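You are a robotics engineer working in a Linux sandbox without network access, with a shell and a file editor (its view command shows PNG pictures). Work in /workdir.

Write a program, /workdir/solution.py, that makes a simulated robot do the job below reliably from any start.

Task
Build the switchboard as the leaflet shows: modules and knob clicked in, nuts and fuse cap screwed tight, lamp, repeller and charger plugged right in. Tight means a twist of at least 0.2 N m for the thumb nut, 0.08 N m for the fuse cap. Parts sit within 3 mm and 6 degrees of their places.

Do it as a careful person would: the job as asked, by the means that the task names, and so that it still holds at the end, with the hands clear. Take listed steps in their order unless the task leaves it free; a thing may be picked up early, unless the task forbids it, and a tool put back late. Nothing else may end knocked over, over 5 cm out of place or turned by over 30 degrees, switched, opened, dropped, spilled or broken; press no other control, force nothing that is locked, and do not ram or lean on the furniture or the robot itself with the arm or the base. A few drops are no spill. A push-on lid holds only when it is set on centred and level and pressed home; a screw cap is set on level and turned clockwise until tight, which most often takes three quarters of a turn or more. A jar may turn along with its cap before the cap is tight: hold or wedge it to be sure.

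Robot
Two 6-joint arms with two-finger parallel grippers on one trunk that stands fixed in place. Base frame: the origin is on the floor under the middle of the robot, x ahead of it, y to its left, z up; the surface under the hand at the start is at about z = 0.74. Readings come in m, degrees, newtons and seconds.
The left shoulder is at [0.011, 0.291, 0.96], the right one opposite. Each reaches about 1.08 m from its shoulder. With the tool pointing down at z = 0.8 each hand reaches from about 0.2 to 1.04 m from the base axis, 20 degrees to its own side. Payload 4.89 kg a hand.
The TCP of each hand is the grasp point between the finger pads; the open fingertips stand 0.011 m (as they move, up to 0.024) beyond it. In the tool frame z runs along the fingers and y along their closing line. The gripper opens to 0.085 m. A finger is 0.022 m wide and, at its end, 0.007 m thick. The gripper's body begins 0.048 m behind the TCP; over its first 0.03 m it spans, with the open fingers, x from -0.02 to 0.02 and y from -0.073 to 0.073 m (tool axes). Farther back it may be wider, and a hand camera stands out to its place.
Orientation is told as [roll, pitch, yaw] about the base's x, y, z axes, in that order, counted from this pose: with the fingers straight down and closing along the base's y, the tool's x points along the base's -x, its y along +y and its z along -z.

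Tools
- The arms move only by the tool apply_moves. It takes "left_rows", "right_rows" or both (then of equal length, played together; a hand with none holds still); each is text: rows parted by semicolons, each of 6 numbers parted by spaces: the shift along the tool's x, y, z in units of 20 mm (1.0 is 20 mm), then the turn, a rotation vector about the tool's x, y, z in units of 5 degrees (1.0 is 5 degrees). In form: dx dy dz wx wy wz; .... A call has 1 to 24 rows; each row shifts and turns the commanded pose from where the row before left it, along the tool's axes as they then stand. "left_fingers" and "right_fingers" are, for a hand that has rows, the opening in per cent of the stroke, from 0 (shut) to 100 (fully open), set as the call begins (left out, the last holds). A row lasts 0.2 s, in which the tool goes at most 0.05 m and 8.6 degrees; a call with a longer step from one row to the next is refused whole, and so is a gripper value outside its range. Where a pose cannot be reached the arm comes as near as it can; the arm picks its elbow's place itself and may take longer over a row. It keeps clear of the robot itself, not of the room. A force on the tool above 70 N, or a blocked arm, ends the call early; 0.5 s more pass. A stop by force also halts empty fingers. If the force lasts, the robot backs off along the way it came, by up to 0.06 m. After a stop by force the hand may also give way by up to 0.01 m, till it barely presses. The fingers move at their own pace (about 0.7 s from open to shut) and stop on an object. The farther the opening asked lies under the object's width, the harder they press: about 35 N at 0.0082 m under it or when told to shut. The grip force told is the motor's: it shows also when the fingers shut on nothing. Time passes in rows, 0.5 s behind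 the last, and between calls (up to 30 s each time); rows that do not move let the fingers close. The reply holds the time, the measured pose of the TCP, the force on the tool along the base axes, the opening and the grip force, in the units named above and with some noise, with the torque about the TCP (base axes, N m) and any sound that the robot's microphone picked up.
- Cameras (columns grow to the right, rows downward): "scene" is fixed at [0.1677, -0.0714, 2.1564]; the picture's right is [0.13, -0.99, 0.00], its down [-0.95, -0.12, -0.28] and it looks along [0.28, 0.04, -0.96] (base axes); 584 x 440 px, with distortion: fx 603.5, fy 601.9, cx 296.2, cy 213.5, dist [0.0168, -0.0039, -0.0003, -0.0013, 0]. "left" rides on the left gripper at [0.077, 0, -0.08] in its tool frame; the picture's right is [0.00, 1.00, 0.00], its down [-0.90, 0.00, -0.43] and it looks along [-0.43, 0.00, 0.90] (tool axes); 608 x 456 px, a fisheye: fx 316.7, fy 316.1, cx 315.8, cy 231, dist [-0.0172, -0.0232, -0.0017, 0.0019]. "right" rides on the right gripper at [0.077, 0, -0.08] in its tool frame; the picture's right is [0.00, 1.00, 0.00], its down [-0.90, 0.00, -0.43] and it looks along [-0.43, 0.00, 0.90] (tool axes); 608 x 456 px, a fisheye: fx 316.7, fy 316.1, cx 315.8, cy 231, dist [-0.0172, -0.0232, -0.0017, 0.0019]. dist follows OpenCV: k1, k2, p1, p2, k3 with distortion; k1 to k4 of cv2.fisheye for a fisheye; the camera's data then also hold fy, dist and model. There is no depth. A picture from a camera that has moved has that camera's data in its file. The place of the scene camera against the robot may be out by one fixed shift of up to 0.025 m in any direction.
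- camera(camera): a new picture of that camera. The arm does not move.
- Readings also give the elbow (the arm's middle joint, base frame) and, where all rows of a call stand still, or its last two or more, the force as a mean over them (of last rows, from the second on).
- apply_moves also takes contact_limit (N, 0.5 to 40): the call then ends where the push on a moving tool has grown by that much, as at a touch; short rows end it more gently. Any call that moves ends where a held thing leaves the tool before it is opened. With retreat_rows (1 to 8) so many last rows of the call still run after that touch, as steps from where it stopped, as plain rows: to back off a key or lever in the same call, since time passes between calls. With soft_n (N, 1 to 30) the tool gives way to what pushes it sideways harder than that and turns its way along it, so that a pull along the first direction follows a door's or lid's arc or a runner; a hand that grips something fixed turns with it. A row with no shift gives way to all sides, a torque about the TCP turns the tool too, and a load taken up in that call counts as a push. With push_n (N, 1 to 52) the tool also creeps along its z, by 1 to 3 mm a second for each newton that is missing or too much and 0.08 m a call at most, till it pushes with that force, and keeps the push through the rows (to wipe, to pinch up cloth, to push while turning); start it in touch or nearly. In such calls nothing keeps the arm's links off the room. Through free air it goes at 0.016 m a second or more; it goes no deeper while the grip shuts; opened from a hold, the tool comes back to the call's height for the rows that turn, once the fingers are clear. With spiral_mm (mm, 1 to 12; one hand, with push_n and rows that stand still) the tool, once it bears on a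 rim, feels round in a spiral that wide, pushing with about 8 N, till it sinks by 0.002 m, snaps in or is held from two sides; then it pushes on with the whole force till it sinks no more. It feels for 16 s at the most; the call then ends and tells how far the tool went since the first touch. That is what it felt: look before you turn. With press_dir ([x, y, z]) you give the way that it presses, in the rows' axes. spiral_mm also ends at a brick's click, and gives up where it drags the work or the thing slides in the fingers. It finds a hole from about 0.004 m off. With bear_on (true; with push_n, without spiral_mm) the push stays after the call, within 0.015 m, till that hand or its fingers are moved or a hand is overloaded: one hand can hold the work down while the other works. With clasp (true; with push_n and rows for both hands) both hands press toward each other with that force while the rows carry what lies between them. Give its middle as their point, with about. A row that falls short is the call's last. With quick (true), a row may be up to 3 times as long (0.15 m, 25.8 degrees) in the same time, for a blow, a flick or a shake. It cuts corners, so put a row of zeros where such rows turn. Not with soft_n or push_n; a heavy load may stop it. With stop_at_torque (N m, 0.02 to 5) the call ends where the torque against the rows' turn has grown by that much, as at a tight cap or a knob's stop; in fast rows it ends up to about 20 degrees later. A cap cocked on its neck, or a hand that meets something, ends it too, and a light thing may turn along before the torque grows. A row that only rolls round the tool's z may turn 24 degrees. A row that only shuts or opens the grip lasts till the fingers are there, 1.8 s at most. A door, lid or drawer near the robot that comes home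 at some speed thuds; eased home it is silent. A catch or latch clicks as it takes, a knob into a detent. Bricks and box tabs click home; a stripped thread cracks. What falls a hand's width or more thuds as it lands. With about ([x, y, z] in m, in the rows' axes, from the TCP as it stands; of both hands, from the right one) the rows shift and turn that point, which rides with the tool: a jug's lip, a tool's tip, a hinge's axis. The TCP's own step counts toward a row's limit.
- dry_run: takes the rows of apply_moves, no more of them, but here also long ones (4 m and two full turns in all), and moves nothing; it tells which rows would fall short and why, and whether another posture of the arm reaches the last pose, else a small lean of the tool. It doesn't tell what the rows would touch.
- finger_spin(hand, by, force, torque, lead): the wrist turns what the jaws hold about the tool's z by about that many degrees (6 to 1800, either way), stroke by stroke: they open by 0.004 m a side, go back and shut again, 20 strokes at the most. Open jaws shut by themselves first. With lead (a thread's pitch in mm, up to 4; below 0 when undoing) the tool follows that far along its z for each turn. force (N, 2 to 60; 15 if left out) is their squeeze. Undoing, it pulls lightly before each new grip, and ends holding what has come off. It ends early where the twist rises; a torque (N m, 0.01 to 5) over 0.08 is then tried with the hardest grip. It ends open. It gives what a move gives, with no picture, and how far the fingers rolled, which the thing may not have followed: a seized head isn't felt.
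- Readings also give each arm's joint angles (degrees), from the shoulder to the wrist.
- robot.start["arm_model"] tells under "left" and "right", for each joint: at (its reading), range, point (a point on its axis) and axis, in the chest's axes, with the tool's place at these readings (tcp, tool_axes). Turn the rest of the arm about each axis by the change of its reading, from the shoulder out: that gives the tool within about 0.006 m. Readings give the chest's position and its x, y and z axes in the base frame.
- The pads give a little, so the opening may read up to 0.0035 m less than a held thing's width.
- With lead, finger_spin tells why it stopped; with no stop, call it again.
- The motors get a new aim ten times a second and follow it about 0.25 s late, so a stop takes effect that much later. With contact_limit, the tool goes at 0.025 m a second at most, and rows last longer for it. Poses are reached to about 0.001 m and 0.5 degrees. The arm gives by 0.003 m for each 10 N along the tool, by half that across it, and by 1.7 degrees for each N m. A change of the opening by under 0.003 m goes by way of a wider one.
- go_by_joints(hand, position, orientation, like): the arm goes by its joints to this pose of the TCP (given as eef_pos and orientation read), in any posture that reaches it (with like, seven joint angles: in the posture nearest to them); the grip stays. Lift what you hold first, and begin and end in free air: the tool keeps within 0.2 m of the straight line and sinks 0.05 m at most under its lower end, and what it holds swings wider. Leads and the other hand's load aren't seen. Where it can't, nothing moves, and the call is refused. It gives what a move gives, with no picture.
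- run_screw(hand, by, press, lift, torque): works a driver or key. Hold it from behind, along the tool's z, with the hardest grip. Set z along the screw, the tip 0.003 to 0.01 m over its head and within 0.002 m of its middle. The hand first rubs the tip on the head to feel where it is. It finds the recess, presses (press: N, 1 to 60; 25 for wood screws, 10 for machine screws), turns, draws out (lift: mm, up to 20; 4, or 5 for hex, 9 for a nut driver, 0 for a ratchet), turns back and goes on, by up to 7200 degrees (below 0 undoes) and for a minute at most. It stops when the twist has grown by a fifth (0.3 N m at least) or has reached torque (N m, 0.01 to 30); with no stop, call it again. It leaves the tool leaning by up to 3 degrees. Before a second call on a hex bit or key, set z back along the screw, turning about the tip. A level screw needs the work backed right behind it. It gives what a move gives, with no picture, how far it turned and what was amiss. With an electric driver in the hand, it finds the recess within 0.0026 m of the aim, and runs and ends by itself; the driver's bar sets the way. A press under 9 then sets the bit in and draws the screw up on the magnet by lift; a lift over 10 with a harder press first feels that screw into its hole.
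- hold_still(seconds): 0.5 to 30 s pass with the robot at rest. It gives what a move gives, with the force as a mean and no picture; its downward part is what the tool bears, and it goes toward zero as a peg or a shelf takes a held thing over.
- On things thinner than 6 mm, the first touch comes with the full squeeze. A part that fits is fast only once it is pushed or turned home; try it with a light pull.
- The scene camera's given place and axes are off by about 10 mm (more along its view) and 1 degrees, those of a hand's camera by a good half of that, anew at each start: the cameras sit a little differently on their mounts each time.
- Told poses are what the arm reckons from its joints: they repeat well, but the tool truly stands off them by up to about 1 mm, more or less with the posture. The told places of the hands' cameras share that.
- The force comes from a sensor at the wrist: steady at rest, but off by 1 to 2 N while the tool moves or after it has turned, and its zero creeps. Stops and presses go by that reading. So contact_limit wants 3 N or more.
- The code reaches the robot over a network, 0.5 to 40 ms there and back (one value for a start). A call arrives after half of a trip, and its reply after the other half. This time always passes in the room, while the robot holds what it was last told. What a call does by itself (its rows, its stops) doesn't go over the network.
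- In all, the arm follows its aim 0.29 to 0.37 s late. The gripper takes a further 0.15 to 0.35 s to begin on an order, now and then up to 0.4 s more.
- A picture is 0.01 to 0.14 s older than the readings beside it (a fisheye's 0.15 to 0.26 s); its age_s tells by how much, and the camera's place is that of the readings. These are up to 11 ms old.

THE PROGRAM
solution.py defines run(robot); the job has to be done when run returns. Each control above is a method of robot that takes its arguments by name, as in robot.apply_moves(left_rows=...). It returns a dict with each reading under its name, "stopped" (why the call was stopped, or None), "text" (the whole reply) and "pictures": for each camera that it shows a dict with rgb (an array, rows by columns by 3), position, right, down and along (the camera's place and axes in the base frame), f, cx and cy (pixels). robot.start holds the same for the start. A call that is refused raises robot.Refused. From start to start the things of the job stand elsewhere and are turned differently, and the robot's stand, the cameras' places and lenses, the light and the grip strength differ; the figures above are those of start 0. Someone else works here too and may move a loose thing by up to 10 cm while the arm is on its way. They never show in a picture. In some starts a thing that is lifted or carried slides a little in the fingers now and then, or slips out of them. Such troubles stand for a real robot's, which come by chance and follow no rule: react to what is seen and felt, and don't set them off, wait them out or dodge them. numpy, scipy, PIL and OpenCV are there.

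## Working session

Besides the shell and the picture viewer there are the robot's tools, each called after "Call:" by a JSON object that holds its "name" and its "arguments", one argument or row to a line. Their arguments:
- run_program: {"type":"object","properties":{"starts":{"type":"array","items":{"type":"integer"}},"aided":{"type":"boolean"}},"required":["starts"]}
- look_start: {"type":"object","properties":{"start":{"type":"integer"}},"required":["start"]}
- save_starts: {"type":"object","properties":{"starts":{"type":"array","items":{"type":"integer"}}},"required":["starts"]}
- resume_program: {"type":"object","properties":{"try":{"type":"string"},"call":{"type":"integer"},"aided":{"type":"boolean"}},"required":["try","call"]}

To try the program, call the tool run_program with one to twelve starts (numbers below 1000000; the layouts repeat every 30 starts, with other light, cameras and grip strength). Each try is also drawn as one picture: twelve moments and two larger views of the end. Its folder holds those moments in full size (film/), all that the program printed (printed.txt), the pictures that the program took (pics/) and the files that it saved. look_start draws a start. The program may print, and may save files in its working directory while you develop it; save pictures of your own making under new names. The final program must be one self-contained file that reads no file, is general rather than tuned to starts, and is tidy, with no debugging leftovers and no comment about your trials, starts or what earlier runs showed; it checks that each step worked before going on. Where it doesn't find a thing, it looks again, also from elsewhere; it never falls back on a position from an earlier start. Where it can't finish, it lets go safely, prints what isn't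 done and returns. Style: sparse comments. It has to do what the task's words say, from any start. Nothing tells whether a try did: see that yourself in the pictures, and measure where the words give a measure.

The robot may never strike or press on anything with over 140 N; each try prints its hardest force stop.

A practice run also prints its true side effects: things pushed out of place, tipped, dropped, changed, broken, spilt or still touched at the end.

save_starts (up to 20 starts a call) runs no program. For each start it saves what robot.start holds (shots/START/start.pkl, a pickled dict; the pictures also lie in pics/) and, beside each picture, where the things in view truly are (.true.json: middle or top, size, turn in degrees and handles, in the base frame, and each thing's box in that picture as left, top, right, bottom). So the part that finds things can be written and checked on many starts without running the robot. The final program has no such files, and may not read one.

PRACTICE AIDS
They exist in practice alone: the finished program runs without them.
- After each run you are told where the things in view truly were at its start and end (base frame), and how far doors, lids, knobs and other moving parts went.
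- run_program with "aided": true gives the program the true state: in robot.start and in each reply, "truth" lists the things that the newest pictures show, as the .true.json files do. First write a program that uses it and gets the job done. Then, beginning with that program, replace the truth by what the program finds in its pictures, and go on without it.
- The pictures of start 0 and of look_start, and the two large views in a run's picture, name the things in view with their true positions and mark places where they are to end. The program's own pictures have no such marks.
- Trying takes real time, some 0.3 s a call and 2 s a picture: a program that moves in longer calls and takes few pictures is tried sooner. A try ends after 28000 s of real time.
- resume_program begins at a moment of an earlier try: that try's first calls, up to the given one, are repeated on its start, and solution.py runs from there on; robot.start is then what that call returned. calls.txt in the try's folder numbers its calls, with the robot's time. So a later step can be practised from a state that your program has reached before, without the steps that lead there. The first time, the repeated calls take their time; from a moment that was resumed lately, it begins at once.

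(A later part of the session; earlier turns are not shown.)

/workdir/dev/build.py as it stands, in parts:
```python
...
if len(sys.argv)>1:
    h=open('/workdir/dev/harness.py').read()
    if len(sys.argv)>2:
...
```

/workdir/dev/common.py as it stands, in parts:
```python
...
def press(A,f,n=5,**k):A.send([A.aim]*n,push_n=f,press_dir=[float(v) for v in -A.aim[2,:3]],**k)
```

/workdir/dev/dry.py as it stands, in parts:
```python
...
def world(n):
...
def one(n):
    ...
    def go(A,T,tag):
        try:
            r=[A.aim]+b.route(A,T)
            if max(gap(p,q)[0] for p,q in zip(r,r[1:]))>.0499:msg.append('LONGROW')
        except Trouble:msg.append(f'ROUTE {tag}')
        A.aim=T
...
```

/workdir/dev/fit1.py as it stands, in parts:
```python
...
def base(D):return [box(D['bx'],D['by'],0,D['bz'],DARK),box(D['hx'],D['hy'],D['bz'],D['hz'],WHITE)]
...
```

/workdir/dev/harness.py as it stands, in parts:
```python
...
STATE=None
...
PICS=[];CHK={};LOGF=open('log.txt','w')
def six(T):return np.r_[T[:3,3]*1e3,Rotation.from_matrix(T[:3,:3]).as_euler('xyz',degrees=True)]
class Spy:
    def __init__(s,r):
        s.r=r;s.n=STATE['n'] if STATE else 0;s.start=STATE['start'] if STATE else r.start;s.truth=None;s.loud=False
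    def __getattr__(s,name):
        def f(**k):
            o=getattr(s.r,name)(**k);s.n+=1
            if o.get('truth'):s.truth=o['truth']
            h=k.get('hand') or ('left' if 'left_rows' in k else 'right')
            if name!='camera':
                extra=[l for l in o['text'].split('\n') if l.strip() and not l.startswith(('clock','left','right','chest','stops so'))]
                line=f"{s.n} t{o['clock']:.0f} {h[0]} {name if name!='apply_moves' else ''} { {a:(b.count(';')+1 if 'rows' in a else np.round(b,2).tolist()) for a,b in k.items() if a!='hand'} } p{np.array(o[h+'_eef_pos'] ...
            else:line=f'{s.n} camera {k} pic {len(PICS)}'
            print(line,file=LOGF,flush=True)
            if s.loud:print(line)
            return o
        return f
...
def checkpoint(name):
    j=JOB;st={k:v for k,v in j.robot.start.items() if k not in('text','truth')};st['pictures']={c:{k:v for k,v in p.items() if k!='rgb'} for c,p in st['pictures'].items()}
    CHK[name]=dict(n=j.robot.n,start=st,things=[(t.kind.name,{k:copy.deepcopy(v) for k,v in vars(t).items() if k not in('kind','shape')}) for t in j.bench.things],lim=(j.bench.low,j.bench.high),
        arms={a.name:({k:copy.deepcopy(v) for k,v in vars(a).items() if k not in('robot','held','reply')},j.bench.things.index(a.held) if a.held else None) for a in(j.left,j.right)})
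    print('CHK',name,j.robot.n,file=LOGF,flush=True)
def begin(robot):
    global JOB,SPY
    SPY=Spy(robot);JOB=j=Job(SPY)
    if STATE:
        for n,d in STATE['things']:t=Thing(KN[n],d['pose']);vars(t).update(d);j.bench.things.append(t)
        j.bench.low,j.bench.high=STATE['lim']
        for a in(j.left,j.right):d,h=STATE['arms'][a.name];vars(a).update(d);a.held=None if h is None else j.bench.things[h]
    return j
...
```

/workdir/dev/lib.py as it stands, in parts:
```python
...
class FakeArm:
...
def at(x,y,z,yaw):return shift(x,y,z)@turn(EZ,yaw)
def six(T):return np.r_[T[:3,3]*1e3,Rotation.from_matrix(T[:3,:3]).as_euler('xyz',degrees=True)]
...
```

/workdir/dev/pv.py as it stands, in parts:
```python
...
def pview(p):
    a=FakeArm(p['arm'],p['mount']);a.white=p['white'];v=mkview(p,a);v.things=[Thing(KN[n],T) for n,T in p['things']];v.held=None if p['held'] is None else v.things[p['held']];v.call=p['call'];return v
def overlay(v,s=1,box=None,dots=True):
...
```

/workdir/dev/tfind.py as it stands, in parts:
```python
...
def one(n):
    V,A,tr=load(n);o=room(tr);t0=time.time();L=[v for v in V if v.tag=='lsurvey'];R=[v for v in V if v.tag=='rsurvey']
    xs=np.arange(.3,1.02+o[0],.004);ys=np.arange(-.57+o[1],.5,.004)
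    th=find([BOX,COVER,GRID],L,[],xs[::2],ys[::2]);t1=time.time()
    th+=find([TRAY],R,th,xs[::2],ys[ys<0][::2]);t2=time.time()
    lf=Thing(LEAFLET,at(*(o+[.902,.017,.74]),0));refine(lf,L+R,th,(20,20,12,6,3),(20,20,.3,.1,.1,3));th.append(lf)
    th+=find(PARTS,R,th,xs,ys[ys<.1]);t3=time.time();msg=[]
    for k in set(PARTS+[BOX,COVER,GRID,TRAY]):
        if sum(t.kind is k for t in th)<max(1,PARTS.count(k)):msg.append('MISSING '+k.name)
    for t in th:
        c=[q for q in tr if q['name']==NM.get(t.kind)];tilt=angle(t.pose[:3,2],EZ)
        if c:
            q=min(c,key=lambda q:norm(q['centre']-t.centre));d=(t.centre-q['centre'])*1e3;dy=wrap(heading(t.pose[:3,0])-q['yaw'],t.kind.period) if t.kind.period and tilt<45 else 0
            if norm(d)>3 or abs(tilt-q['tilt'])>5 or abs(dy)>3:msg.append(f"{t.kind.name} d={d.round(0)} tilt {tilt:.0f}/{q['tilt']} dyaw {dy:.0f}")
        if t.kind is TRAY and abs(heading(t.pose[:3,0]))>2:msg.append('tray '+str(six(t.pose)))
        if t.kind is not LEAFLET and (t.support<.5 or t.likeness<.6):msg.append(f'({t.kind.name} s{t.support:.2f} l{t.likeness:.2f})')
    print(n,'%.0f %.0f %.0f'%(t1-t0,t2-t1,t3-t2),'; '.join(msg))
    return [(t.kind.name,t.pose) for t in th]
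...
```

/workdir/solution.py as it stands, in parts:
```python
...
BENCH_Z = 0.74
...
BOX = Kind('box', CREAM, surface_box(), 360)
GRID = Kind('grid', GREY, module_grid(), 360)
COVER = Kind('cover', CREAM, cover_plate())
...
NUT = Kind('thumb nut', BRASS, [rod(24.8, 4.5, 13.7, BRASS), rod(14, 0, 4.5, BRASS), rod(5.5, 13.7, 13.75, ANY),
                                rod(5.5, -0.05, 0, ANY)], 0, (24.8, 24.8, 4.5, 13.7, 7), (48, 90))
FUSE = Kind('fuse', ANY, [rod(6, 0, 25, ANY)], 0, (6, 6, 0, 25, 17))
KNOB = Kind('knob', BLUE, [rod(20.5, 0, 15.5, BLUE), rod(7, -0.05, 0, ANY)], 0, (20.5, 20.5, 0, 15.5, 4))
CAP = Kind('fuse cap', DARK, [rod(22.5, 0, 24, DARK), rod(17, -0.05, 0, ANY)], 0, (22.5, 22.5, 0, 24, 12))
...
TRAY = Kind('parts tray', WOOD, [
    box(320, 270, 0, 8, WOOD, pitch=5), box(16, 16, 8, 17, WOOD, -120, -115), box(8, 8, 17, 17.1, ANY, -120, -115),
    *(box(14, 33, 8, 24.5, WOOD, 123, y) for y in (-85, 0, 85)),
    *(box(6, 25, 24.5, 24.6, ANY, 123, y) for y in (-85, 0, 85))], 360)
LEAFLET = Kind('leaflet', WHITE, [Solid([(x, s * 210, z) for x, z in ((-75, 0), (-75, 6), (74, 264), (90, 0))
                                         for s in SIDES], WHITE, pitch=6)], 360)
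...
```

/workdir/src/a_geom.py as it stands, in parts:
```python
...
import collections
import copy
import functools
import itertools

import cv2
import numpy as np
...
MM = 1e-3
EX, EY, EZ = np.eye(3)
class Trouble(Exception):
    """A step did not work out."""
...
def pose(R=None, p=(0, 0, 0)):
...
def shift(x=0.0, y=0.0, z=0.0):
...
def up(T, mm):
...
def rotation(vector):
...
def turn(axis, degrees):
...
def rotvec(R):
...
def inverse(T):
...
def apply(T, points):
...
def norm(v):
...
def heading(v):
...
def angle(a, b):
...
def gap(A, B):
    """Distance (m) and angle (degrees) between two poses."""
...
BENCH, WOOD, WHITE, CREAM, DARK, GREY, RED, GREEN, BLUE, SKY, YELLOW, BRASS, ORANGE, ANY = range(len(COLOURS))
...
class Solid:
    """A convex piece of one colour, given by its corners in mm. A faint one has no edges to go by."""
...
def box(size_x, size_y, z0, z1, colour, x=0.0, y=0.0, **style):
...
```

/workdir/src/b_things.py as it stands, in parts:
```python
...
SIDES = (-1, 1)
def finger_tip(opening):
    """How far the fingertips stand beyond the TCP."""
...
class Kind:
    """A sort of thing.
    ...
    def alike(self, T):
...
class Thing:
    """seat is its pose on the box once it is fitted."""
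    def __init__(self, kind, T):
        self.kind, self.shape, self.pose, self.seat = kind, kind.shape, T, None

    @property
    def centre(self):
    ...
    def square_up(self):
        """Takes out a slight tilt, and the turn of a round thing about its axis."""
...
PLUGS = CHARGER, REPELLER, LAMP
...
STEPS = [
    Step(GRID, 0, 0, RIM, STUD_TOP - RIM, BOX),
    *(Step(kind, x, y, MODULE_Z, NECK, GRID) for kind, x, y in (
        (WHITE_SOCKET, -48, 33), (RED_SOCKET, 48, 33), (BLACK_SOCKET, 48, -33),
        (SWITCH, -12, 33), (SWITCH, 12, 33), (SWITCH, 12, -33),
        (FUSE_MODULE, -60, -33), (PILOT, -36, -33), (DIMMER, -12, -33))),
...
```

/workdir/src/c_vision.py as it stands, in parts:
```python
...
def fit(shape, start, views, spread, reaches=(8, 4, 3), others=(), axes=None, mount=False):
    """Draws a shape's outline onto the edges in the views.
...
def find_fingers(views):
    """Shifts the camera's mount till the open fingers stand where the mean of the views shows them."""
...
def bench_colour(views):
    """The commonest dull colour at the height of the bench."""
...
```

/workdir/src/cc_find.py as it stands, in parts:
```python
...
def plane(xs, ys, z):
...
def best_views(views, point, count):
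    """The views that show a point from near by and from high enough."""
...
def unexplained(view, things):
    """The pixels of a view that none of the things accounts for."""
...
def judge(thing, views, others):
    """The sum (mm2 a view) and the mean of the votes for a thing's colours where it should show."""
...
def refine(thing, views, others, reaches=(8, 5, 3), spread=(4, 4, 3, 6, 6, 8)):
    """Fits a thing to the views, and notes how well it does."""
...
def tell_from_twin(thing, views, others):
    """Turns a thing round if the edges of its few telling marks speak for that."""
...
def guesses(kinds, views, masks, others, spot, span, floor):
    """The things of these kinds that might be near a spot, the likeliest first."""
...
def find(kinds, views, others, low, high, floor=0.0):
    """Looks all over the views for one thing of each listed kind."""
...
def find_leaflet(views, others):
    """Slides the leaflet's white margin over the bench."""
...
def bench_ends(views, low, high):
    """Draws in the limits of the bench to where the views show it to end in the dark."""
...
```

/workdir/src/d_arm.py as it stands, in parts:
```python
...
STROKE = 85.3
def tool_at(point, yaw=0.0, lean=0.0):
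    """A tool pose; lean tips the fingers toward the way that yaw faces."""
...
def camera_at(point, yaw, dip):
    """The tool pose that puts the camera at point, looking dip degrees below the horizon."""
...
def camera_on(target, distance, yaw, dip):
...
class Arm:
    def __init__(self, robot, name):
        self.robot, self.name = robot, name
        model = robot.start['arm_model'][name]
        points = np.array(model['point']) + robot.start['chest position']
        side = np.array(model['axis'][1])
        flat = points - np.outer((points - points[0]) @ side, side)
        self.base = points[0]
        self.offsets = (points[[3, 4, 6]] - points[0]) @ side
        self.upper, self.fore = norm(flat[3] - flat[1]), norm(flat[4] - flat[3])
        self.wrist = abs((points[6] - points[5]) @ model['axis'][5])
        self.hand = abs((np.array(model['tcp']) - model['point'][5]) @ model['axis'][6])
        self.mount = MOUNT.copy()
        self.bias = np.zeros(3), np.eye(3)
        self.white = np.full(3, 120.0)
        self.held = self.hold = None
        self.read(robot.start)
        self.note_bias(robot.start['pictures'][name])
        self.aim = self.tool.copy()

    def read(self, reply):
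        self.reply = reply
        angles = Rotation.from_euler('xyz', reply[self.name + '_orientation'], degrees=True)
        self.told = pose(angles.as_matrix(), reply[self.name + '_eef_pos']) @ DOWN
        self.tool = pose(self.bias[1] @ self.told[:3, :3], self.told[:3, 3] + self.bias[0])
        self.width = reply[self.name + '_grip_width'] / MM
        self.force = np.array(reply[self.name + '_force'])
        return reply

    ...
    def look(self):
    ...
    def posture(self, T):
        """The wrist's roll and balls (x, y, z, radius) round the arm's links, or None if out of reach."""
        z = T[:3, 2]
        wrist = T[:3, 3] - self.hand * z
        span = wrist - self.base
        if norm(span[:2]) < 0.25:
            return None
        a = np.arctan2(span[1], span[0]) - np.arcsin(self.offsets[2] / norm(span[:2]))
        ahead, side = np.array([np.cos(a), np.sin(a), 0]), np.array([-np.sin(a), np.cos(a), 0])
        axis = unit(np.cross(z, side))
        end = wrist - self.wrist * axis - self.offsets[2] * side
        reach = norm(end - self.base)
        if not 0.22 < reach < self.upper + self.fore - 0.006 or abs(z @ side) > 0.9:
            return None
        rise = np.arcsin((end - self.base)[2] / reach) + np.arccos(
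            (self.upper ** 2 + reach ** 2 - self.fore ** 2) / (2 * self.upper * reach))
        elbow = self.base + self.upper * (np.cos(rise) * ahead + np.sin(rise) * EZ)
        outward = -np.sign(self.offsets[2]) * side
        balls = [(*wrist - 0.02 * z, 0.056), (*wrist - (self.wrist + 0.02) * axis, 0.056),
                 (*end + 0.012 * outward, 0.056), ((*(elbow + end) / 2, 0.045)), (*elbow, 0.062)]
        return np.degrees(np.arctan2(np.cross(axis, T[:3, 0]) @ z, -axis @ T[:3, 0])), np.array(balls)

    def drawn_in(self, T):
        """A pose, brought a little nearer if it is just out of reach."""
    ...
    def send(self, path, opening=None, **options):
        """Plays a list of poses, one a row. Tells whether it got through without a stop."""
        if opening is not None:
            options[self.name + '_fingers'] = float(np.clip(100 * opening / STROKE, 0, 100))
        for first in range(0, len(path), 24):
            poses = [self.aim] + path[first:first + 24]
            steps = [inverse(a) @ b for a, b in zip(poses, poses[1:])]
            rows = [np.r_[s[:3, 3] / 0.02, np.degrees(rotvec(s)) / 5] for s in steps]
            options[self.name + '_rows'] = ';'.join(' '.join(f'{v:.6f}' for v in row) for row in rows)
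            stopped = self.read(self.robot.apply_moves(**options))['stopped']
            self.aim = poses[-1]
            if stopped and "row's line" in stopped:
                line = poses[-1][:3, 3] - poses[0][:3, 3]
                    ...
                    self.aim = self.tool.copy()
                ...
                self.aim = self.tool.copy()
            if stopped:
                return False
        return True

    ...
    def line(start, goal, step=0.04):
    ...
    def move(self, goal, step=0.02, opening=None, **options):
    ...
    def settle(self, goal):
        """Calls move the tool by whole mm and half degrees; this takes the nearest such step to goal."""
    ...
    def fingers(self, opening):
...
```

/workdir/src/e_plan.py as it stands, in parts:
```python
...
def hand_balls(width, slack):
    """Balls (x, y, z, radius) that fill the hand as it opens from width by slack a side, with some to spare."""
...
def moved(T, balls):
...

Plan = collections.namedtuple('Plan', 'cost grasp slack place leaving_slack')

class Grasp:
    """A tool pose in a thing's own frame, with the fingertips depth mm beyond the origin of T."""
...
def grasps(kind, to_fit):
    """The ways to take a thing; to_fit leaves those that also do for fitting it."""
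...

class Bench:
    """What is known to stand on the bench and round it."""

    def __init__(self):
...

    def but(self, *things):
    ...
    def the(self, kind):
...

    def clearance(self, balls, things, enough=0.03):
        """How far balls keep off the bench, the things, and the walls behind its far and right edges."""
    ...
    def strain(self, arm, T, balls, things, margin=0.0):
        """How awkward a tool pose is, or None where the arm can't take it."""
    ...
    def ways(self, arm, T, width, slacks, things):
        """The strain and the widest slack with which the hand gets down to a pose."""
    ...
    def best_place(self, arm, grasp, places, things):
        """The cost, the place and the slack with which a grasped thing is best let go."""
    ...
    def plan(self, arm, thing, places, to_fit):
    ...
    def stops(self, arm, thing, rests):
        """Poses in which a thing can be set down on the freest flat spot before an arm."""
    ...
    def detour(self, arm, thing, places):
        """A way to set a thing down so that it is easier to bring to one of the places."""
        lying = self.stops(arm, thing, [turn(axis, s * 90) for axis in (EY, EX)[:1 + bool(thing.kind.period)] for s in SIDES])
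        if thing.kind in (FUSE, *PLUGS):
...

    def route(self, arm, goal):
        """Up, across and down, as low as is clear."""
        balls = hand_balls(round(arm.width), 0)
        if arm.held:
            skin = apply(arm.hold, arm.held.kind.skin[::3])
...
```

```bash
cd /workdir && cat > dev/t7.py <<'E'
from dry import *
j=world(16);print(j.robot.start['arm_model']['left']['range'])
t=j.bench.the(GRID);A=j.left
for g in grasps(GRID,True):
    T=t.pose@g.pose;print(six(T),T[:3,3]-A.hand*T[:3,2]-A.base,A.posture(T))
import faulthandler;faulthandler.dump_traceback_later(60,exit=True)
one(23)
E
timeout 100 python dev/t7.py
```

```text
[[-170.0, 170.0], [-95.0, 112.0], [0.0, 0.0], [2.0, 164.0], [-66.0, 273.0], [-170.0, 170.0], [-175.0, 175.0]]
[409.96 306.55 770.71 177.91  -9.42   9.82] [ 0.31 -0.11  0.05] None
[ 429.32  349.56  776.5  -170.57   -2.06  -80.52] [ 0.33 -0.07  0.06] None
[ 427.83  358.43  776.17 -170.57   -2.06  -80.52] [ 0.33 -0.06  0.05] None
[ 409.96  306.55  770.71 -177.91    9.42 -170.18] [ 0.31 -0.11  0.05] None
[429.32 349.56 776.5  170.57   2.06  99.48] [ 0.33 -0.07  0.06] None
[427.83 358.43 776.17 170.57   2.06  99.48] [ 0.33 -0.06  0.05] NoneTraceback (most recent call last):
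  File "/workdir/dev/t7.py", line 7, in <module>
    one(23)
    ~~~^^^^
  File "/workdir/dev/dry.py", line 20, in one
    k=s.kind;A=j.left if k.large else j.right;t=next(t for t in b.things if t.kind is k and t.seat is None);places=k.alike(b.the(BOX).pose@seat_of(s));t0=time.time()
                                                ~~~~^^^^^^^^^^^^^^^^^^^^^^^^^^^^^^^^^^^^^^^^^^^^^^^^^^^^^^^
StopIteration
```

```bash
cd /workdir && sed -i 's/if not 0.22 < reach/if not 0.17 < reach/' src/d_arm.py && python - <<'E'
s=open('dev/tfind.py').read()
s=s.replace("xs=np.arange(.3,1.02+o[0],.004);ys=np.arange(-.57+o[1],.5,.004)","lo=(.3,-.57+o[1]);hi=(1.02+o[0],.5)")
s=s.replace("xs[::2],ys[::2]","lo,hi").replace("xs[::2],ys[ys<0][::2]","lo,hi").replace("xs,ys[ys<.1]","lo,hi")
s=s.replace("lf=Thing(LEAFLET,at(*(o+[.902,.017,.74]),0));refine(lf,L+R,th,(20,20,12,6,3),(20,20,.3,.1,.1,3));th.append(lf)","th.append(find_leaflet(L,[]))")
open('dev/tfind.py','w').write(s)
E
(timeout 1500 python dev/tfind.py > /tmp/tfind.txt 2>&1; timeout 1500 python dev/dry.py > /tmp/dry.txt 2>&1) > /dev/null 2>&1 &
grep -h -o "\['[^]]*\]\|\[\"[^]]*\]" runs/0[12]*/log.txt | sed 's/[0-9.-]\+/N/g' | sort | uniq -c | sort -rn | cut -c1-330 | head -30
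```

```text
     33 ["stopped in row N (right hand): the force on the tool changed by as much as was asked; the commanded pose now lies on the row's line, as far along as the tool got"]
      7 ['the right tool went since the first touch: [N, N, N]
      7 ['fingers rolled: N', 'strokes: N', 'stopped: the twist at the wrist rose to the torque asked for']
      6 ['heard: snap']
      5 ['fingers rolled: N', 'strokes: N']
      2 ["stopped in row N (left hand): the force on the tool changed by as much as was asked; the commanded pose now lies on the row's line, as far along as the tool got"]
      1 ['the left tool went since the first touch: [N, N, N]
      1 ['heard: snap', "stopped in row N (right hand): the force on the tool changed by as much as was asked; the commanded pose now lies on the row's line, as far along as the tool got"]
      1 ['heard: pop', "stopped in row N (right hand): the force on the tool changed by as much as was asked; the commanded pose now lies on the row's line, as far along as the tool got"]
      1 ['fingers rolled: N', 'strokes: N', 'stopped: it turns too hard, or the strokes slip, at about N N m']
```

```bash
cd /workdir && sleep 5 && cat > /tmp/f_job.py <<'E'


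# ---------------------------------------------------------------- looking round

class Lookout:
    """Takes the hand cameras round and keeps the knowledge of the bench up to date."""

    def __init__(self, robot):
        self.robot, self.bench = robot, Bench()
        self.left, self.right = Arm(robot, 'left'), Arm(robot, 'right')
        self.doubts, self.false_fuses, self.box_in_doubt = [], [], False

    def go(self, arm, goal, opening=None):
        if not arm.send(self.bench.route(arm, goal, opening or 0) + [goal] * 2, opening):
            raise Trouble(arm.reply['stopped'])
        arm.aim = arm.tool.copy()
        if gap(arm.tool, goal)[0] > 6 * MM:
            raise Trouble('the arm fell short')

    def look_from(self, arm, T):
        self.go(arm, T, STROKE)
        return arm.look()

    def park(self, arm):
        self.go(arm, tool_at((0.4, 0.5 if arm is self.left else -0.34, 1.05)))

    def viewpoint(self, arm, point, yaws, distance):
        balls = hand_balls(round(STROKE), 0)
        for extra, yaw, dip in itertools.product((0, 0.02, 0.05, 0.09), yaws, (60, 48, 75, 38)):
            T = camera_on(point, distance + extra, yaw, dip)
            if (moved(T, balls)[:, 2].min() > BENCH_Z + 0.085
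                    and self.bench.strain(arm, T, balls, self.bench.things, 0.012) is not None):
                return T, yaw
        raise Trouble('no place to look from')

    def viewpoints(self, arm, point, distance):
        ahead = heading(point - arm.base)
        first, yaw = self.viewpoint(arm, point, ahead + np.array([45, 0, 90, -30, -60]), distance)
        second, _ = self.viewpoint(arm, point, yaw + np.array([-90, -70, -120, 90, -45, 45]), distance)
        return first, second

    def look_at(self, arm, point, distance):
        return [self.look_from(arm, T) for T in self.viewpoints(arm, point, distance)]

    def scan(self, arm, stations):
        views = [self.look_from(arm, camera_at((x, y, BENCH_Z + height), 0, dip)) for x, y, height, dip in stations]
        find_fingers(views)
        arm.white = bench_colour(views)
        return views

    def calibrate(self, arm, views):
        """Finds how the camera sits on the hand, from the box seen from three sides."""
        case = self.bench.the(BOX)
        ahead = heading(case.centre - arm.base)
        for yaws in ((-90, -60, -30), (0, -15, 15), (90, 60, 30)):
            views = [self.look_from(arm, self.viewpoint(arm, case.centre, ahead + np.array(yaws), 0.23)[0])] + views
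        for reaches in ((12, 8, 5, 3), (3, 3)):
            case.pose, _ = fit(case.shape, on_bench(case.pose), views, (3, 3, 0.3, 0.1, 0.1, 2), reaches, mount=True)
            find_fingers(views)
            tell_from_twin(case, views, [])
        case.pose = on_bench(case.pose)

    def survey(self):
        bench, left, right = self.bench, self.left, self.right
        for step, height in ((0, 0.35), (0.08, 0.42), (-0.05, 0.3)):
            wide = self.scan(left, [(x + step, y - step, height, 78) for x, y in
                                    ((0.62, 0), (0.62, 0.32), (0.4, 0.32), (0.4, 0))])
            bench.things = [find_leaflet(wide, [])]
            bench.things += find([BOX], wide, bench.things, bench.low, bench.high)
            if bench.the(BOX):
                break
        else:
            raise Trouble('the box is not to be found')
        self.calibrate(left, wide)
        self.park(left)
        near = self.scan(right, [(x, y, 0.29, 76 if x < 0.7 else 68) for x, y in
                                 ((0.36, -0.4), (0.55, -0.4), (0.74, -0.4), (0.74, -0.2), (0.55, -0.2), (0.36, -0.2))])
        bench.low, bench.high = bench_ends(wide + near, bench.low, bench.high)
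        self.calibrate(right, near)
        self.park(right)
        for kinds, views in (([COVER, GRID], wide), ([TRAY], near), ([s.kind for s in STEPS if not s.kind.large], near)):
            bench.things += find(kinds, views, bench.things, bench.low, bench.high)

    def review(self, arm, point):
        """Looks round a point: strikes out what is gone from there and looks for what is missing."""
        bench, large = self.bench, arm is self.left
        views = self.look_at(arm, np.r_[point[:2], BENCH_Z], 0.36 if large else 0.29)
        for thing in bench.loose():
            seen = best_views(views, thing.centre, 2)
            if thing.kind.large == large and len(seen) == 2 and norm((thing.centre - point)[:2]) < 0.15:
                if judge(thing, seen, bench.but(thing))[1] < 0.15:
                    bench.things.remove(thing)
        missing = collections.Counter(s.kind for s in STEPS if s.kind.large == large)
        low, high = np.maximum(bench.low, point[:2] - 0.2), np.minimum(bench.high, point[:2] + 0.2)
        for floor in (0, 0.062) if norm((bench.the(BOX).centre - point)[:2]) < 0.2 else (0,):
            wanted = missing - collections.Counter(t.kind for t in bench.things)
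            bench.things += find(wanted.elements(), views, bench.things + self.false_fuses, low, high, floor)

    def study(self, arm, thing):
        """Looks closely at a thing from two sides. Gives the views, or None if it isn't there."""
        views = self.look_at(arm, thing.centre, 0.24 if thing.kind.large else 0.19)
        others, spot = self.bench.but(thing), thing.centre
        rivals = [refine(thing, views, others)]
        if not thing.kind.large and thing.kind is not FUSE:
            masks = {view: unexplained(view, others) for view in views}
            rivals += guesses([thing.kind], views, masks, others, spot, 0.015, thing.foot - BENCH_Z)
        best = max(filter(plausible, rivals), key=lambda t: t.merit, default=None)
        if not best:
            self.bench.things.remove(thing)
            self.false_fuses += [thing] * (thing.kind is FUSE)
            self.doubts.append(spot)
            return None
        thing.pose = best.pose
        if thing.kind in (KNOB, CAP) and 50 < thing.tilt < 130:
            for end in heading(thing.pose[:3, 2]) + np.array([0, 180]):
                with contextlib.suppress(Trouble):
                    views.append(self.look_from(arm, self.viewpoint(arm, thing.centre, (end, end - 35, end + 35), 0.19)[0]))
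        tell_from_twin(thing, views, others)
        thing.square_up()
        return views

    def locate(self, arm, kind):
        """A loose thing of a kind, and close views of it."""
        side = np.sign(arm.base[1])
        places = [self.bench.the(BOX).centre, *plane((0.6, 0.4, 0.8), side * np.array([0.25, 0.45, 0.05, -0.15]),
                                                     BENCH_Z).transpose(1, 0, 2).reshape(-1, 3)]
        for _ in range(30):
            thing = next((t for t in self.bench.loose() if t.kind is kind), None)
            if self.doubts or (places and not thing):
                with contextlib.suppress(Trouble):
                    self.review(arm, (self.doubts or places).pop(0))
            elif thing and (views := self.study(arm, thing)):
                return thing, views
        raise Trouble(f'the {kind.name} is not to be found')

    def sight_box(self, views, held=None):
        """Takes up the slight shifts of the box."""
        whole = self.bench.assembly()
        T, support = fit(whole.shape, whole.pose, views, (3, 3, 1, 0.01, 0.01, 1), (12, 8, 5, 3), [held] * bool(held))
        self.box_in_doubt = support < 0.35
        if self.box_in_doubt:
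            raise Trouble('the box is not where it was')
        self.bench.move_box(T)

    def find_box(self, arm):
        bench, whole = self.bench, self.bench.assembly()
        views = self.look_at(arm, whole.centre, 0.38)
        others = [t for t in bench.things if t.seat is None]
        for found in find([whole.kind], views, others, whole.centre[:2] - 0.2, whole.centre[:2] + 0.2):
            bench.move_box(on_bench(found.pose))
        self.sight_box(self.look_at(arm, bench.the(BOX).centre, 0.26))
E
cat > /tmp/g_job.py <<'E'


# ---------------------------------------------------------------- the job

TIGHTEN = {NUT: (0.32, 0.25), CAP: (0.18, 0.12)}  # N m: the twist to ask for, and the least that will do
THREAD = 7
TOUCH, FEEL, HOME = 4, 8, 24  # N


class Job(Lookout):
    def __init__(self, robot):
        super().__init__(robot)
        self.done = {}

    def grip(self, arm, thing, plan, views):
        grasp, before = plan.grasp, thing.pose
        self.go(arm, up(before @ grasp.pose, 35), grasp.width + 2 * plan.slack)
        view, others = arm.look(), self.bench.but(thing)
        last = refine(copy.copy(thing), [view], others, (8, 5, 3), (3, 3, 0.5, 1, 1, 5))
        if last.support + last.likeness < 0.8 or norm(last.centre - thing.centre) > 4 * MM:
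            raise Trouble(f'the {thing.kind.name} has moved')
        refine(thing, views + [view] * 2, others, (5, 3))
        thing.square_up()
        if gap(before, thing.pose)[1] > 8:
            thing.pose = shift(*thing.centre - apply(before, thing.shape.centre)) @ before
        T = thing.pose @ grasp.pose
        arm.settle(up(T, 28))
        arm.move(T, contact_limit=6)
        if gap(arm.tool, T)[0] > 3 * MM:
            raise Trouble('something is in the way of the fingers')
        arm.fingers(0)
        if abs(arm.width - grasp.width) > 4:
            raise Trouble(f'the fingers missed the {thing.kind.name}')
        off = inverse(arm.tool) @ T
        arm.held, arm.hold = thing, pose(rotation(rotvec(off) * EY), off[:3, 3] * (1, 0, 1)) @ inverse(grasp.pose)
        arm.held_width, arm.taken_from = arm.width, thing.pose
        arm.lift(30)

    def let_go(self, arm, slack):
        arm.held = None
        arm.rest()
        arm.fingers(arm.width + 2 * slack)
        arm.lift(60)

    def set_down(self, arm, place, slack):
        thing = arm.held
        self.go(arm, up(place, 15) @ inverse(arm.hold))
        arm.move(up(arm.aim, -22), 0.003, contact_limit=3.5)
        thing.pose = arm.tool @ arm.hold
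        self.let_go(arm, slack)

    def check_hold(self, arm, view):
        """Measures how the part lies in the fingers."""
        thing, start = arm.held, arm.tool @ arm.hold
        firm = fit(thing.shape, start, [view], (0.5, 0.3, 0.1, 0.05, 0.1, 0.1), (8, 5, 3), axes=arm.tool)
        slid = fit(thing.shape, start, [view], (5, 0.3, 5, 0.05, 8, 0.1), (24, 14, 8, 5, 3), axes=arm.tool)
        thing.pose, support = slid if slid[1] > firm[1] + 0.1 else firm
        arm.hold = inverse(arm.tool) @ thing.pose
        if support < 0.3:
            raise Trouble(f'the {thing.kind.name} lies askew in the fingers')

    def take_aim(self, arm, step, seat):
        """Holds the part over its seat and looks at both. Gives the pose where it belongs."""
        bench, host = self.bench, self.bench.the(step.host)
        self.go(arm, up(bench.the(BOX).pose @ seat, step.entry + 12) @ inverse(arm.hold))
        view = arm.look()
        self.check_hold(arm, view)
        self.sight_box([view], arm.held)
        local = inverse(host.seat) @ seat
        mouth = host.shape.near(up(local, step.entry)[:3, 3], step.kind.shape.radius + 0.02)
        return fit(mouth, host.pose, [view], (0.5, 0.5, 0.05, 0.01, 0.01, 0.1), (4, 3), bench.but(host))[0] @ local

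    def insert(self, arm, step, place):
        """Lowers the part, feels it into its seat and pushes it home. Tells whether it got there."""
        def height():
            return (arm.tool @ arm.hold - place)[2, 3] / MM

        rest = THREAD if step.kind in TIGHTEN else 2.5
        arm.settle(up(place, step.entry + 3) @ inverse(arm.hold))
        arm.clicked = False
        arm.move(up(arm.aim, -step.entry - 6), 0.003, contact_limit=TOUCH)
        if height() > 2.5 and not arm.clicked:
            arm.press(FEEL, spiral_mm=4)
        if height() > step.entry - 2:
            return False
        if step.kind.large or step.kind in TIGHTEN:
            arm.press(FEEL)
        elif step.kind is not FUSE:
            for force in (HOME, HOME + 8):
                arm.press(force)
                if arm.clicked or height() < 1:
                    break
        return height() < rest

    def tighten(self, arm, kind):
        arm.press(5, turn_by=min(120, 165 - arm.roll))
        arm.rest()
        arm.held = None
        asked, least = TIGHTEN[kind]
        for _ in range(5):
            reply = arm.read(self.robot.finger_spin(hand=arm.name, by=900, force=15, torque=asked, lead=1.6))
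            if reply['stopped']:
                slipped = re.search(r'about ([\d.]+) N m', reply['stopped'])
                return 'torque asked' in reply['stopped'] or bool(slipped) and float(slipped[1]) >= least
        return False

    def sits(self, thing, views):
        """Whether the views show a thing in its seat."""
        self.sight_box(views)
        seen = refine(copy.copy(thing), views, self.bench.but(thing), (8, 5, 3), (1, 1, 1, 1, 1, 1))
        return seen.support > 0.3 and norm(seen.centre - thing.centre) < 3 * MM and seen.tilt < 5

    def fit_in(self, arm, step, seat):
        thing = arm.held
        for _ in range(3):
            place = self.take_aim(arm, step, seat)
            way = self.bench.ways(arm, up(place, 1) @ inverse(arm.hold), round(arm.width), (3, 1.6), self.bench.but(thing))
            if not way:
                raise Trouble(f'the {thing.kind.name} has slid too far in the fingers')
            if self.insert(arm, step, place):
                break
        else:
            raise Trouble(f'the {thing.kind.name} does not go in')
        thing.seat = inverse(self.bench.the(BOX).pose) @ place
        thing.pose = place
        tight = step.kind not in TIGHTEN or self.tighten(arm, step.kind)
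        self.let_go(arm, way[1] if arm.held else 0)
        self.sits(thing, [arm.look()])
        if not tight:
            raise Trouble('not tight')
        self.done[step] = thing

    def attempt(self, arm, step):
        bench = self.bench
        if self.box_in_doubt:
            self.find_box(arm)
        thing, views = self.locate(arm, step.kind)
        places = step.kind.alike(bench.the(BOX).pose @ seat_of(step))
        if plan := bench.plan(arm, thing, places, True):
            self.grip(arm, thing, plan, views)
            self.fit_in(arm, step, inverse(bench.the(BOX).pose) @ plan.place)
        elif plan := not step.kind.large and bench.detour(arm, thing, places):
            self.grip(arm, thing, plan, views)
            self.set_down(arm, plan.place, plan.leaving_slack)
        else:
            bench.things.append(bench.things.pop(bench.things.index(thing)))
            raise Trouble(f'the {step.kind.name} cannot be taken')

    def recover(self, arm):
        """Gets the hand clear, and sets down what it still holds."""
        with contextlib.suppress(Trouble):
            if arm.held:
                arm.lift(30)
                self.set_down(arm, *self.bench.refuge(arm))
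                return
        if arm.held:
            with contextlib.suppress(Trouble):
                arm.move(up(arm.tool, -150), 0.004, contact_limit=TOUCH)
                arm.held.pose = arm.tool @ arm.hold
        if arm.lost:
            self.bench.things.remove(arm.lost)
            self.doubts.append(arm.tool[:3, 3])
            arm.lost = None
        self.let_go(arm, 3)

    def build(self):
        self.survey()
        for arm, steps in itertools.groupby(STEPS, lambda s: self.left if s.kind.large else self.right):
            for step in steps:
                trouble = None
                for _ in range(9):
                    try:
                        self.attempt(arm, step)
                    except (Trouble, self.robot.Refused) as error:
                        trouble = error
                        self.recover(arm)
                    if step in self.done:
                        break
                else:
                    raise Trouble(trouble or f'the {step.kind.name} cannot be brought upright')
            self.park(arm)


def run(robot):
    job = Job(robot)
    try:
        job.build()
    except (Trouble, robot.Refused) as trouble:
        print(f'Stopped: {trouble}')
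        for arm in (job.left, job.right):
            with contextlib.suppress(Trouble, robot.Refused):
                job.park(arm)
    left_over = [step.kind.name for step in STEPS if step not in job.done]
    print('Not fitted: ' + ', '.join(left_over) if left_over else 'The switchboard is built.')
E
cat /tmp/tfind.txt | cut -c1-200; pgrep -af dev/
```

```text
0 3 1 16 grid d=[ 2. -0.  4.] tilt 4/4 dyaw 0
1 3 1 15 grid d=[-1.  1.  5.] tilt 4/4 dyaw 0; thumb nut d=[-2. -1. -1.] tilt 6/0 dyaw 0
2 3 1 16 grid d=[ 0. -0.  5.] tilt 0/0 dyaw -0
3 2 1 17 grid d=[-2.  0.  5.] tilt 7/7 dyaw 0
4 3 1 15 grid d=[-3.  0.  6.] tilt 12/12 dyaw 0; switch d=[-1.  0.  0.] tilt 5/0 dyaw -0; (switch s0.67 l0.59)
5 3 1 15 grid d=[-2. -0.  4.] tilt 9/9 dyaw 0
445 bash /dev/fd/3
4286 bash /dev/fd/3
4289 timeout 1500 python dev/tfind.py
4312 bash /dev/fd/3
4313 bash /dev/fd/3
```

```bash
cd /workdir && cp /tmp/f_job.py src/f_look.py && rm src/f_job.py && cp /tmp/g_job.py src/g_job.py && python - <<'E'
s=open('src/a_geom.py').read()
s=s.replace("import copy\n","import contextlib\nimport copy\n").replace("import itertools\n","import itertools\nimport re\n")
open('src/a_geom.py','w').write(s)
s=open('src/b_things.py').read()
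s=s.replace("        self.kind, self.shape, self.pose, self.seat = kind, kind.shape, T, None\n","        self.kind, self.shape, self.pose = kind, kind.shape, T\n        self.seat = np.eye(4) if kind is BOX else None\n")
s+='''

def seat_of(step):
    return shift(step.x * MM, step.y * MM, step.z * MM)


def on_bench(T):
    return shift(*T[:2, 3], BENCH_Z) @ turn(EZ, heading(T[:3, 0]))
'''
open('src/b_things.py','w').write(s)
s=open('src/d_arm.py').read()
s=s.replace("        self.held = self.hold = None\n","        self.held = self.hold = self.taken_from = self.lost = None\n        self.clicked = False\n")
s=s.replace("        self.force = np.array(reply[self.name + '_force'])\n","        self.roll = reply[self.name + '_joint angles'][6]\n        self.clicked |= bool(re.search('heard:.*(snap|click)', reply['text']))\n")
s=s.replace('''            if stopped:
                return False
''','''            if self.held and self.width < 3:
                self.held, self.lost = None, self.held
                raise Trouble(f'the {self.lost.kind.name} slipped out')
            if stopped:
                return False
''')
s+='''
    def lift(self, mm):
        self.aim = self.tool.copy()
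        if not self.move(self.drawn_in(up(self.aim, mm)), 0.008):
            raise Trouble(self.reply['stopped'])

    def press(self, force, turn_by=0, **options):
        """Pushes straight down."""
        path = self.line(self.aim, self.aim @ turn(EZ, turn_by))
        self.send(path + path[-1:] * 4, push_n=force, press_dir=(-self.aim[2, :3]).tolist(), **options)
        self.aim = self.tool.copy()
'''
open('src/d_arm.py','w').write(s)
s=open('src/g_job.py').read()
s=s.replace("        arm.held_width, arm.taken_from = arm.width, thing.pose\n","        arm.taken_from = thing.pose\n")
open('src/g_job.py','w').write(s)
s=open('src/e_plan.py').read()
s=s.replace('''    def clearance(self''','''    def loose(self):
        return [t for t in self.things if t.seat is None and t.kind not in (TRAY, LEAFLET)]

    def assembly(self):
        """The box with all that is fitted, as one thing."""
        fitted = tuple((t.kind, t.seat.tobytes()) for t in self.things if t.seat is not None)
        return Thing(joined(fitted), self.the(BOX).pose)

    def move_box(self, T):
        for thing in self.things:
            if thing.seat is not None:
                thing.pose = T @ thing.seat

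    def clearance(self''')
s=s.replace('''class Bench:''','''@functools.lru_cache(1)
def joined(parts):
    return Kind('box', CREAM, [Solid(apply(np.frombuffer(seat).reshape(4, 4), s.corners) / MM, s.colour, pitch=4, faint=s.faint)
                               for kind, seat in parts for s in kind.shape.solids], 360)


class Bench:''')
s=s.replace('''    def route(self, arm, goal):
        """Up, across and down, as low as is clear."""
        balls = hand_balls(round(arm.width), 0)
''','''    def refuge(self, arm):
        """A place and a slack for setting down what an arm holds, as it lies in the fingers."""
        thing, grasp = arm.held, Grasp(inverse(arm.hold), finger_tip(round(arm.width)), round(arm.width), 0)
        choices = [] if thing.kind.large else [LYING] if thing.kind in PLUGS else [[np.eye(4)], LYING]
        for rests in choices:
            _, place, slack = self.best_place(arm, grasp, self.stops(arm, thing, rests), self.but(thing))
            if slack:
                return place, slack
        return arm.taken_from, 3

    def route(self, arm, goal, opening):
        """Up, across and down, as low as is clear."""
        balls = hand_balls(round(max(arm.width, opening)), 0)
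''')
s=s.replace("lying = self.stops(arm, thing, [turn(axis, s * 90) for axis in (EY, EX)[:1 + bool(thing.kind.period)] for s in SIDES])","lying = self.stops(arm, thing, LYING if thing.kind.period else LYING[:2])")
s=s.replace("Plan = collections","LYING = [turn(axis, side * 90) for axis in (EY, EX) for side in SIDES]\nPlan = collections")
open('src/e_plan.py','w').write(s)

s=open('dev/dry.py').read().replace("b.route(A,T)","b.route(A,T,0)");open('dev/dry.py','w').write(s)
s=open('dev/harness.py').read()
s=s.replace("if k not in('text','truth')};","if k not in('truth',)};")
s=s.replace("lim=(j.bench.low,j.bench.high),","lim=(j.bench.low,j.bench.high),done={STEPS.index(s):j.bench.things.index(t) for s,t in j.done.items()},")
s=s.replace("        j.bench.low,j.bench.high=STATE['lim']\n","        j.bench.low,j.bench.high=STATE['lim'];j.done={STEPS[s]:j.bench.things[t] for s,t in STATE['done'].items()}\n")
s=s.replace("not in('robot','held','reply')","not in('robot','held','reply','lost')")
s=s.replace("s.truth=None;s.loud=False","s.truth=None;s.loud=False;s.Refused=r.Refused")
a=s.index("def run(robot):")
s=s[:a]+'''def note(*a):print('#',*a,file=LOGF,flush=True)
def f1(v):return ' '.join('%.1f'%x for x in v)
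def wrapm(C,name,after=None,before=None):
    f=getattr(C,name)
    def g(*a,**k):
        if before:before(*a,**k)
        t0=_time.process_time();r=f(*a,**k)
        if after:after(r,*a,**k)
        if _time.process_time()-t0>20 and name in('plan','detour','review'):note('slow',name,round(_time.process_time()-t0))
        return r
    setattr(C,name,g)
import sys as _sys
_fit=fit
def fit(shape,start,views,*a,**k):
    T,s=_fit(shape,start,views,*a,**k);c=_sys._getframe(1).f_code.co_name
    if c in('check_hold','sight_box','take_aim','calibrate'):
        ax=k.get('axes');ax=start if ax is None else pose(ax[:3,:3],start[:3,3]);note(' fit',c,[v.number for v in views],f1(six(inverse(ax)@T@inverse(start)@ax)),'s%.2f'%s)
    return T,s
_refine=refine
def refine(t,views,*a,**k):
    P=t.pose;_refine(t,views,*a,**k);c=_sys._getframe(1).f_code.co_name
    if c in('study','grip','sits'):note(' refine',c,t.kind.name,[v.number for v in views],f1(six(inverse(P)@t.pose)),'s%.2f l%.2f'%(t.support,t.likeness))
    return t
EVENTS=[]
def event(s):EVENTS.append(f'{SPY.n}:{s}');note('EVENT',s)
def _plan(p,*a):note(' plan',p and ('cost %.2f lean %.0f w%s slack %s/%s'%(p.cost,angle(p.grasp.pose[:3,2],-EZ),p.grasp.width,p.slack,p.leaving_slack),f1(six(p.grasp.pose)),f1(six(p.place))))
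wrapm(Bench,'plan',_plan)
wrapm(Bench,'detour',lambda r,b,arm,t,p:event('detour '+t.kind.name+' FAILS'*(not r)))
wrapm(Job,'attempt',before=lambda j,arm,s:(note('STEP',STEPS.index(s),s.kind.name),checkpoint(f's{STEPS.index(s)}') if f's{STEPS.index(s)}' not in CHK else 0))
wrapm(Job,'recover',before=lambda j,arm:event('TROUBLE '+str(_sys.exc_info()[1])[:110]))
wrapm(Job,'insert',lambda r,j,arm,s,p:(note(' insert',r,'clicked'*arm.clicked,f1(six(inverse(p)@arm.tool@arm.hold))),r or event('no entry '+s.kind.name)),lambda j,arm,s,p:setattr(SPY,'place',(arm,p)))
wrapm(Job,'let_go',before=lambda *a:setattr(SPY,'place',None))
wrapm(Job,'sits',lambda r,j,t,*a:r or event('does not sit '+t.kind.name))
wrapm(Lookout,'review',lambda r,j,arm,p:event('review %s -> %d things'%(f1(p*1e3),len(j.bench.things))))
wrapm(Lookout,'study',lambda r,j,arm,t:note(' study',t.kind.name,f1(six(t.pose))) if r else event('gone '+t.kind.name))
wrapm(Lookout,'survey',lambda r,j:[note(t.kind.name,f1(six(t.pose))) for t in j.bench.things])
wrapm(Arm,'read',lambda r,arm,*a:SPY.place and arm is SPY.place[0] and note('   at',f1(six(inverse(SPY.place[1])@arm.tool@arm.hold))))
_run=run
def main(j):
    global Job
    if STATE:j.survey=lambda:None
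    J=Job;Job=lambda r:j
    try:_run(j.robot)
    finally:Job=J
def run(robot):
    t0=_time.time();j=begin(robot)
    try:main(j)
    except Exception:print(_tb.format_exc()[-1200:])
    checkpoint('end');print('calls',SPY.n,'pics',len(PICS),'real %.0f cpu %.0f'%(_time.time()-t0,_time.process_time()),'; '.join(EVENTS)[:700])
    _pk.dump(CHK,open('chk.pkl','wb'))
    for p in PICS:p['rgb']=cv2.imencode('.png',p['rgb'])[1]
    _pk.dump(PICS,open('pics.pkl','wb'))
'''
s=s.replace("class Spy:\n","class Spy:\n    place=None\n")
open('dev/harness.py','w').write(s)
s=open('dev/pv.py').read()
s=s.replace("    a=FakeArm(p['arm'],p['mount']);","    if p['rgb'].ndim<3:p=dict(p,rgb=cv2.imdecode(p['rgb'],1))\n    a=FakeArm(p['arm'],p['mount']);")
open('dev/pv.py','w').write(s)
s=open('src/g_job.py').read()
s=s.replace('''                for _ in range(9):
                    try:
                        self.attempt(arm, step)
                    except (Trouble, self.robot.Refused) as error:
                        trouble = error
                        self.recover(arm)
                    if step in self.done:
                        break
''','''                for _ in range(10):
                    if step in self.done:
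                        break
                    try:
                        self.attempt(arm, step)
                    except (Trouble, self.robot.Refused) as error:
                        trouble = error
                        self.recover(arm)
''')
open('src/g_job.py','w').write(s)
E
echo "" > dev/e0.py; python dev/build.py dev/e0.py && python -c "import solution" && python -m pyflakes --version
```

```text
python3.13: No module named pyflakes
```

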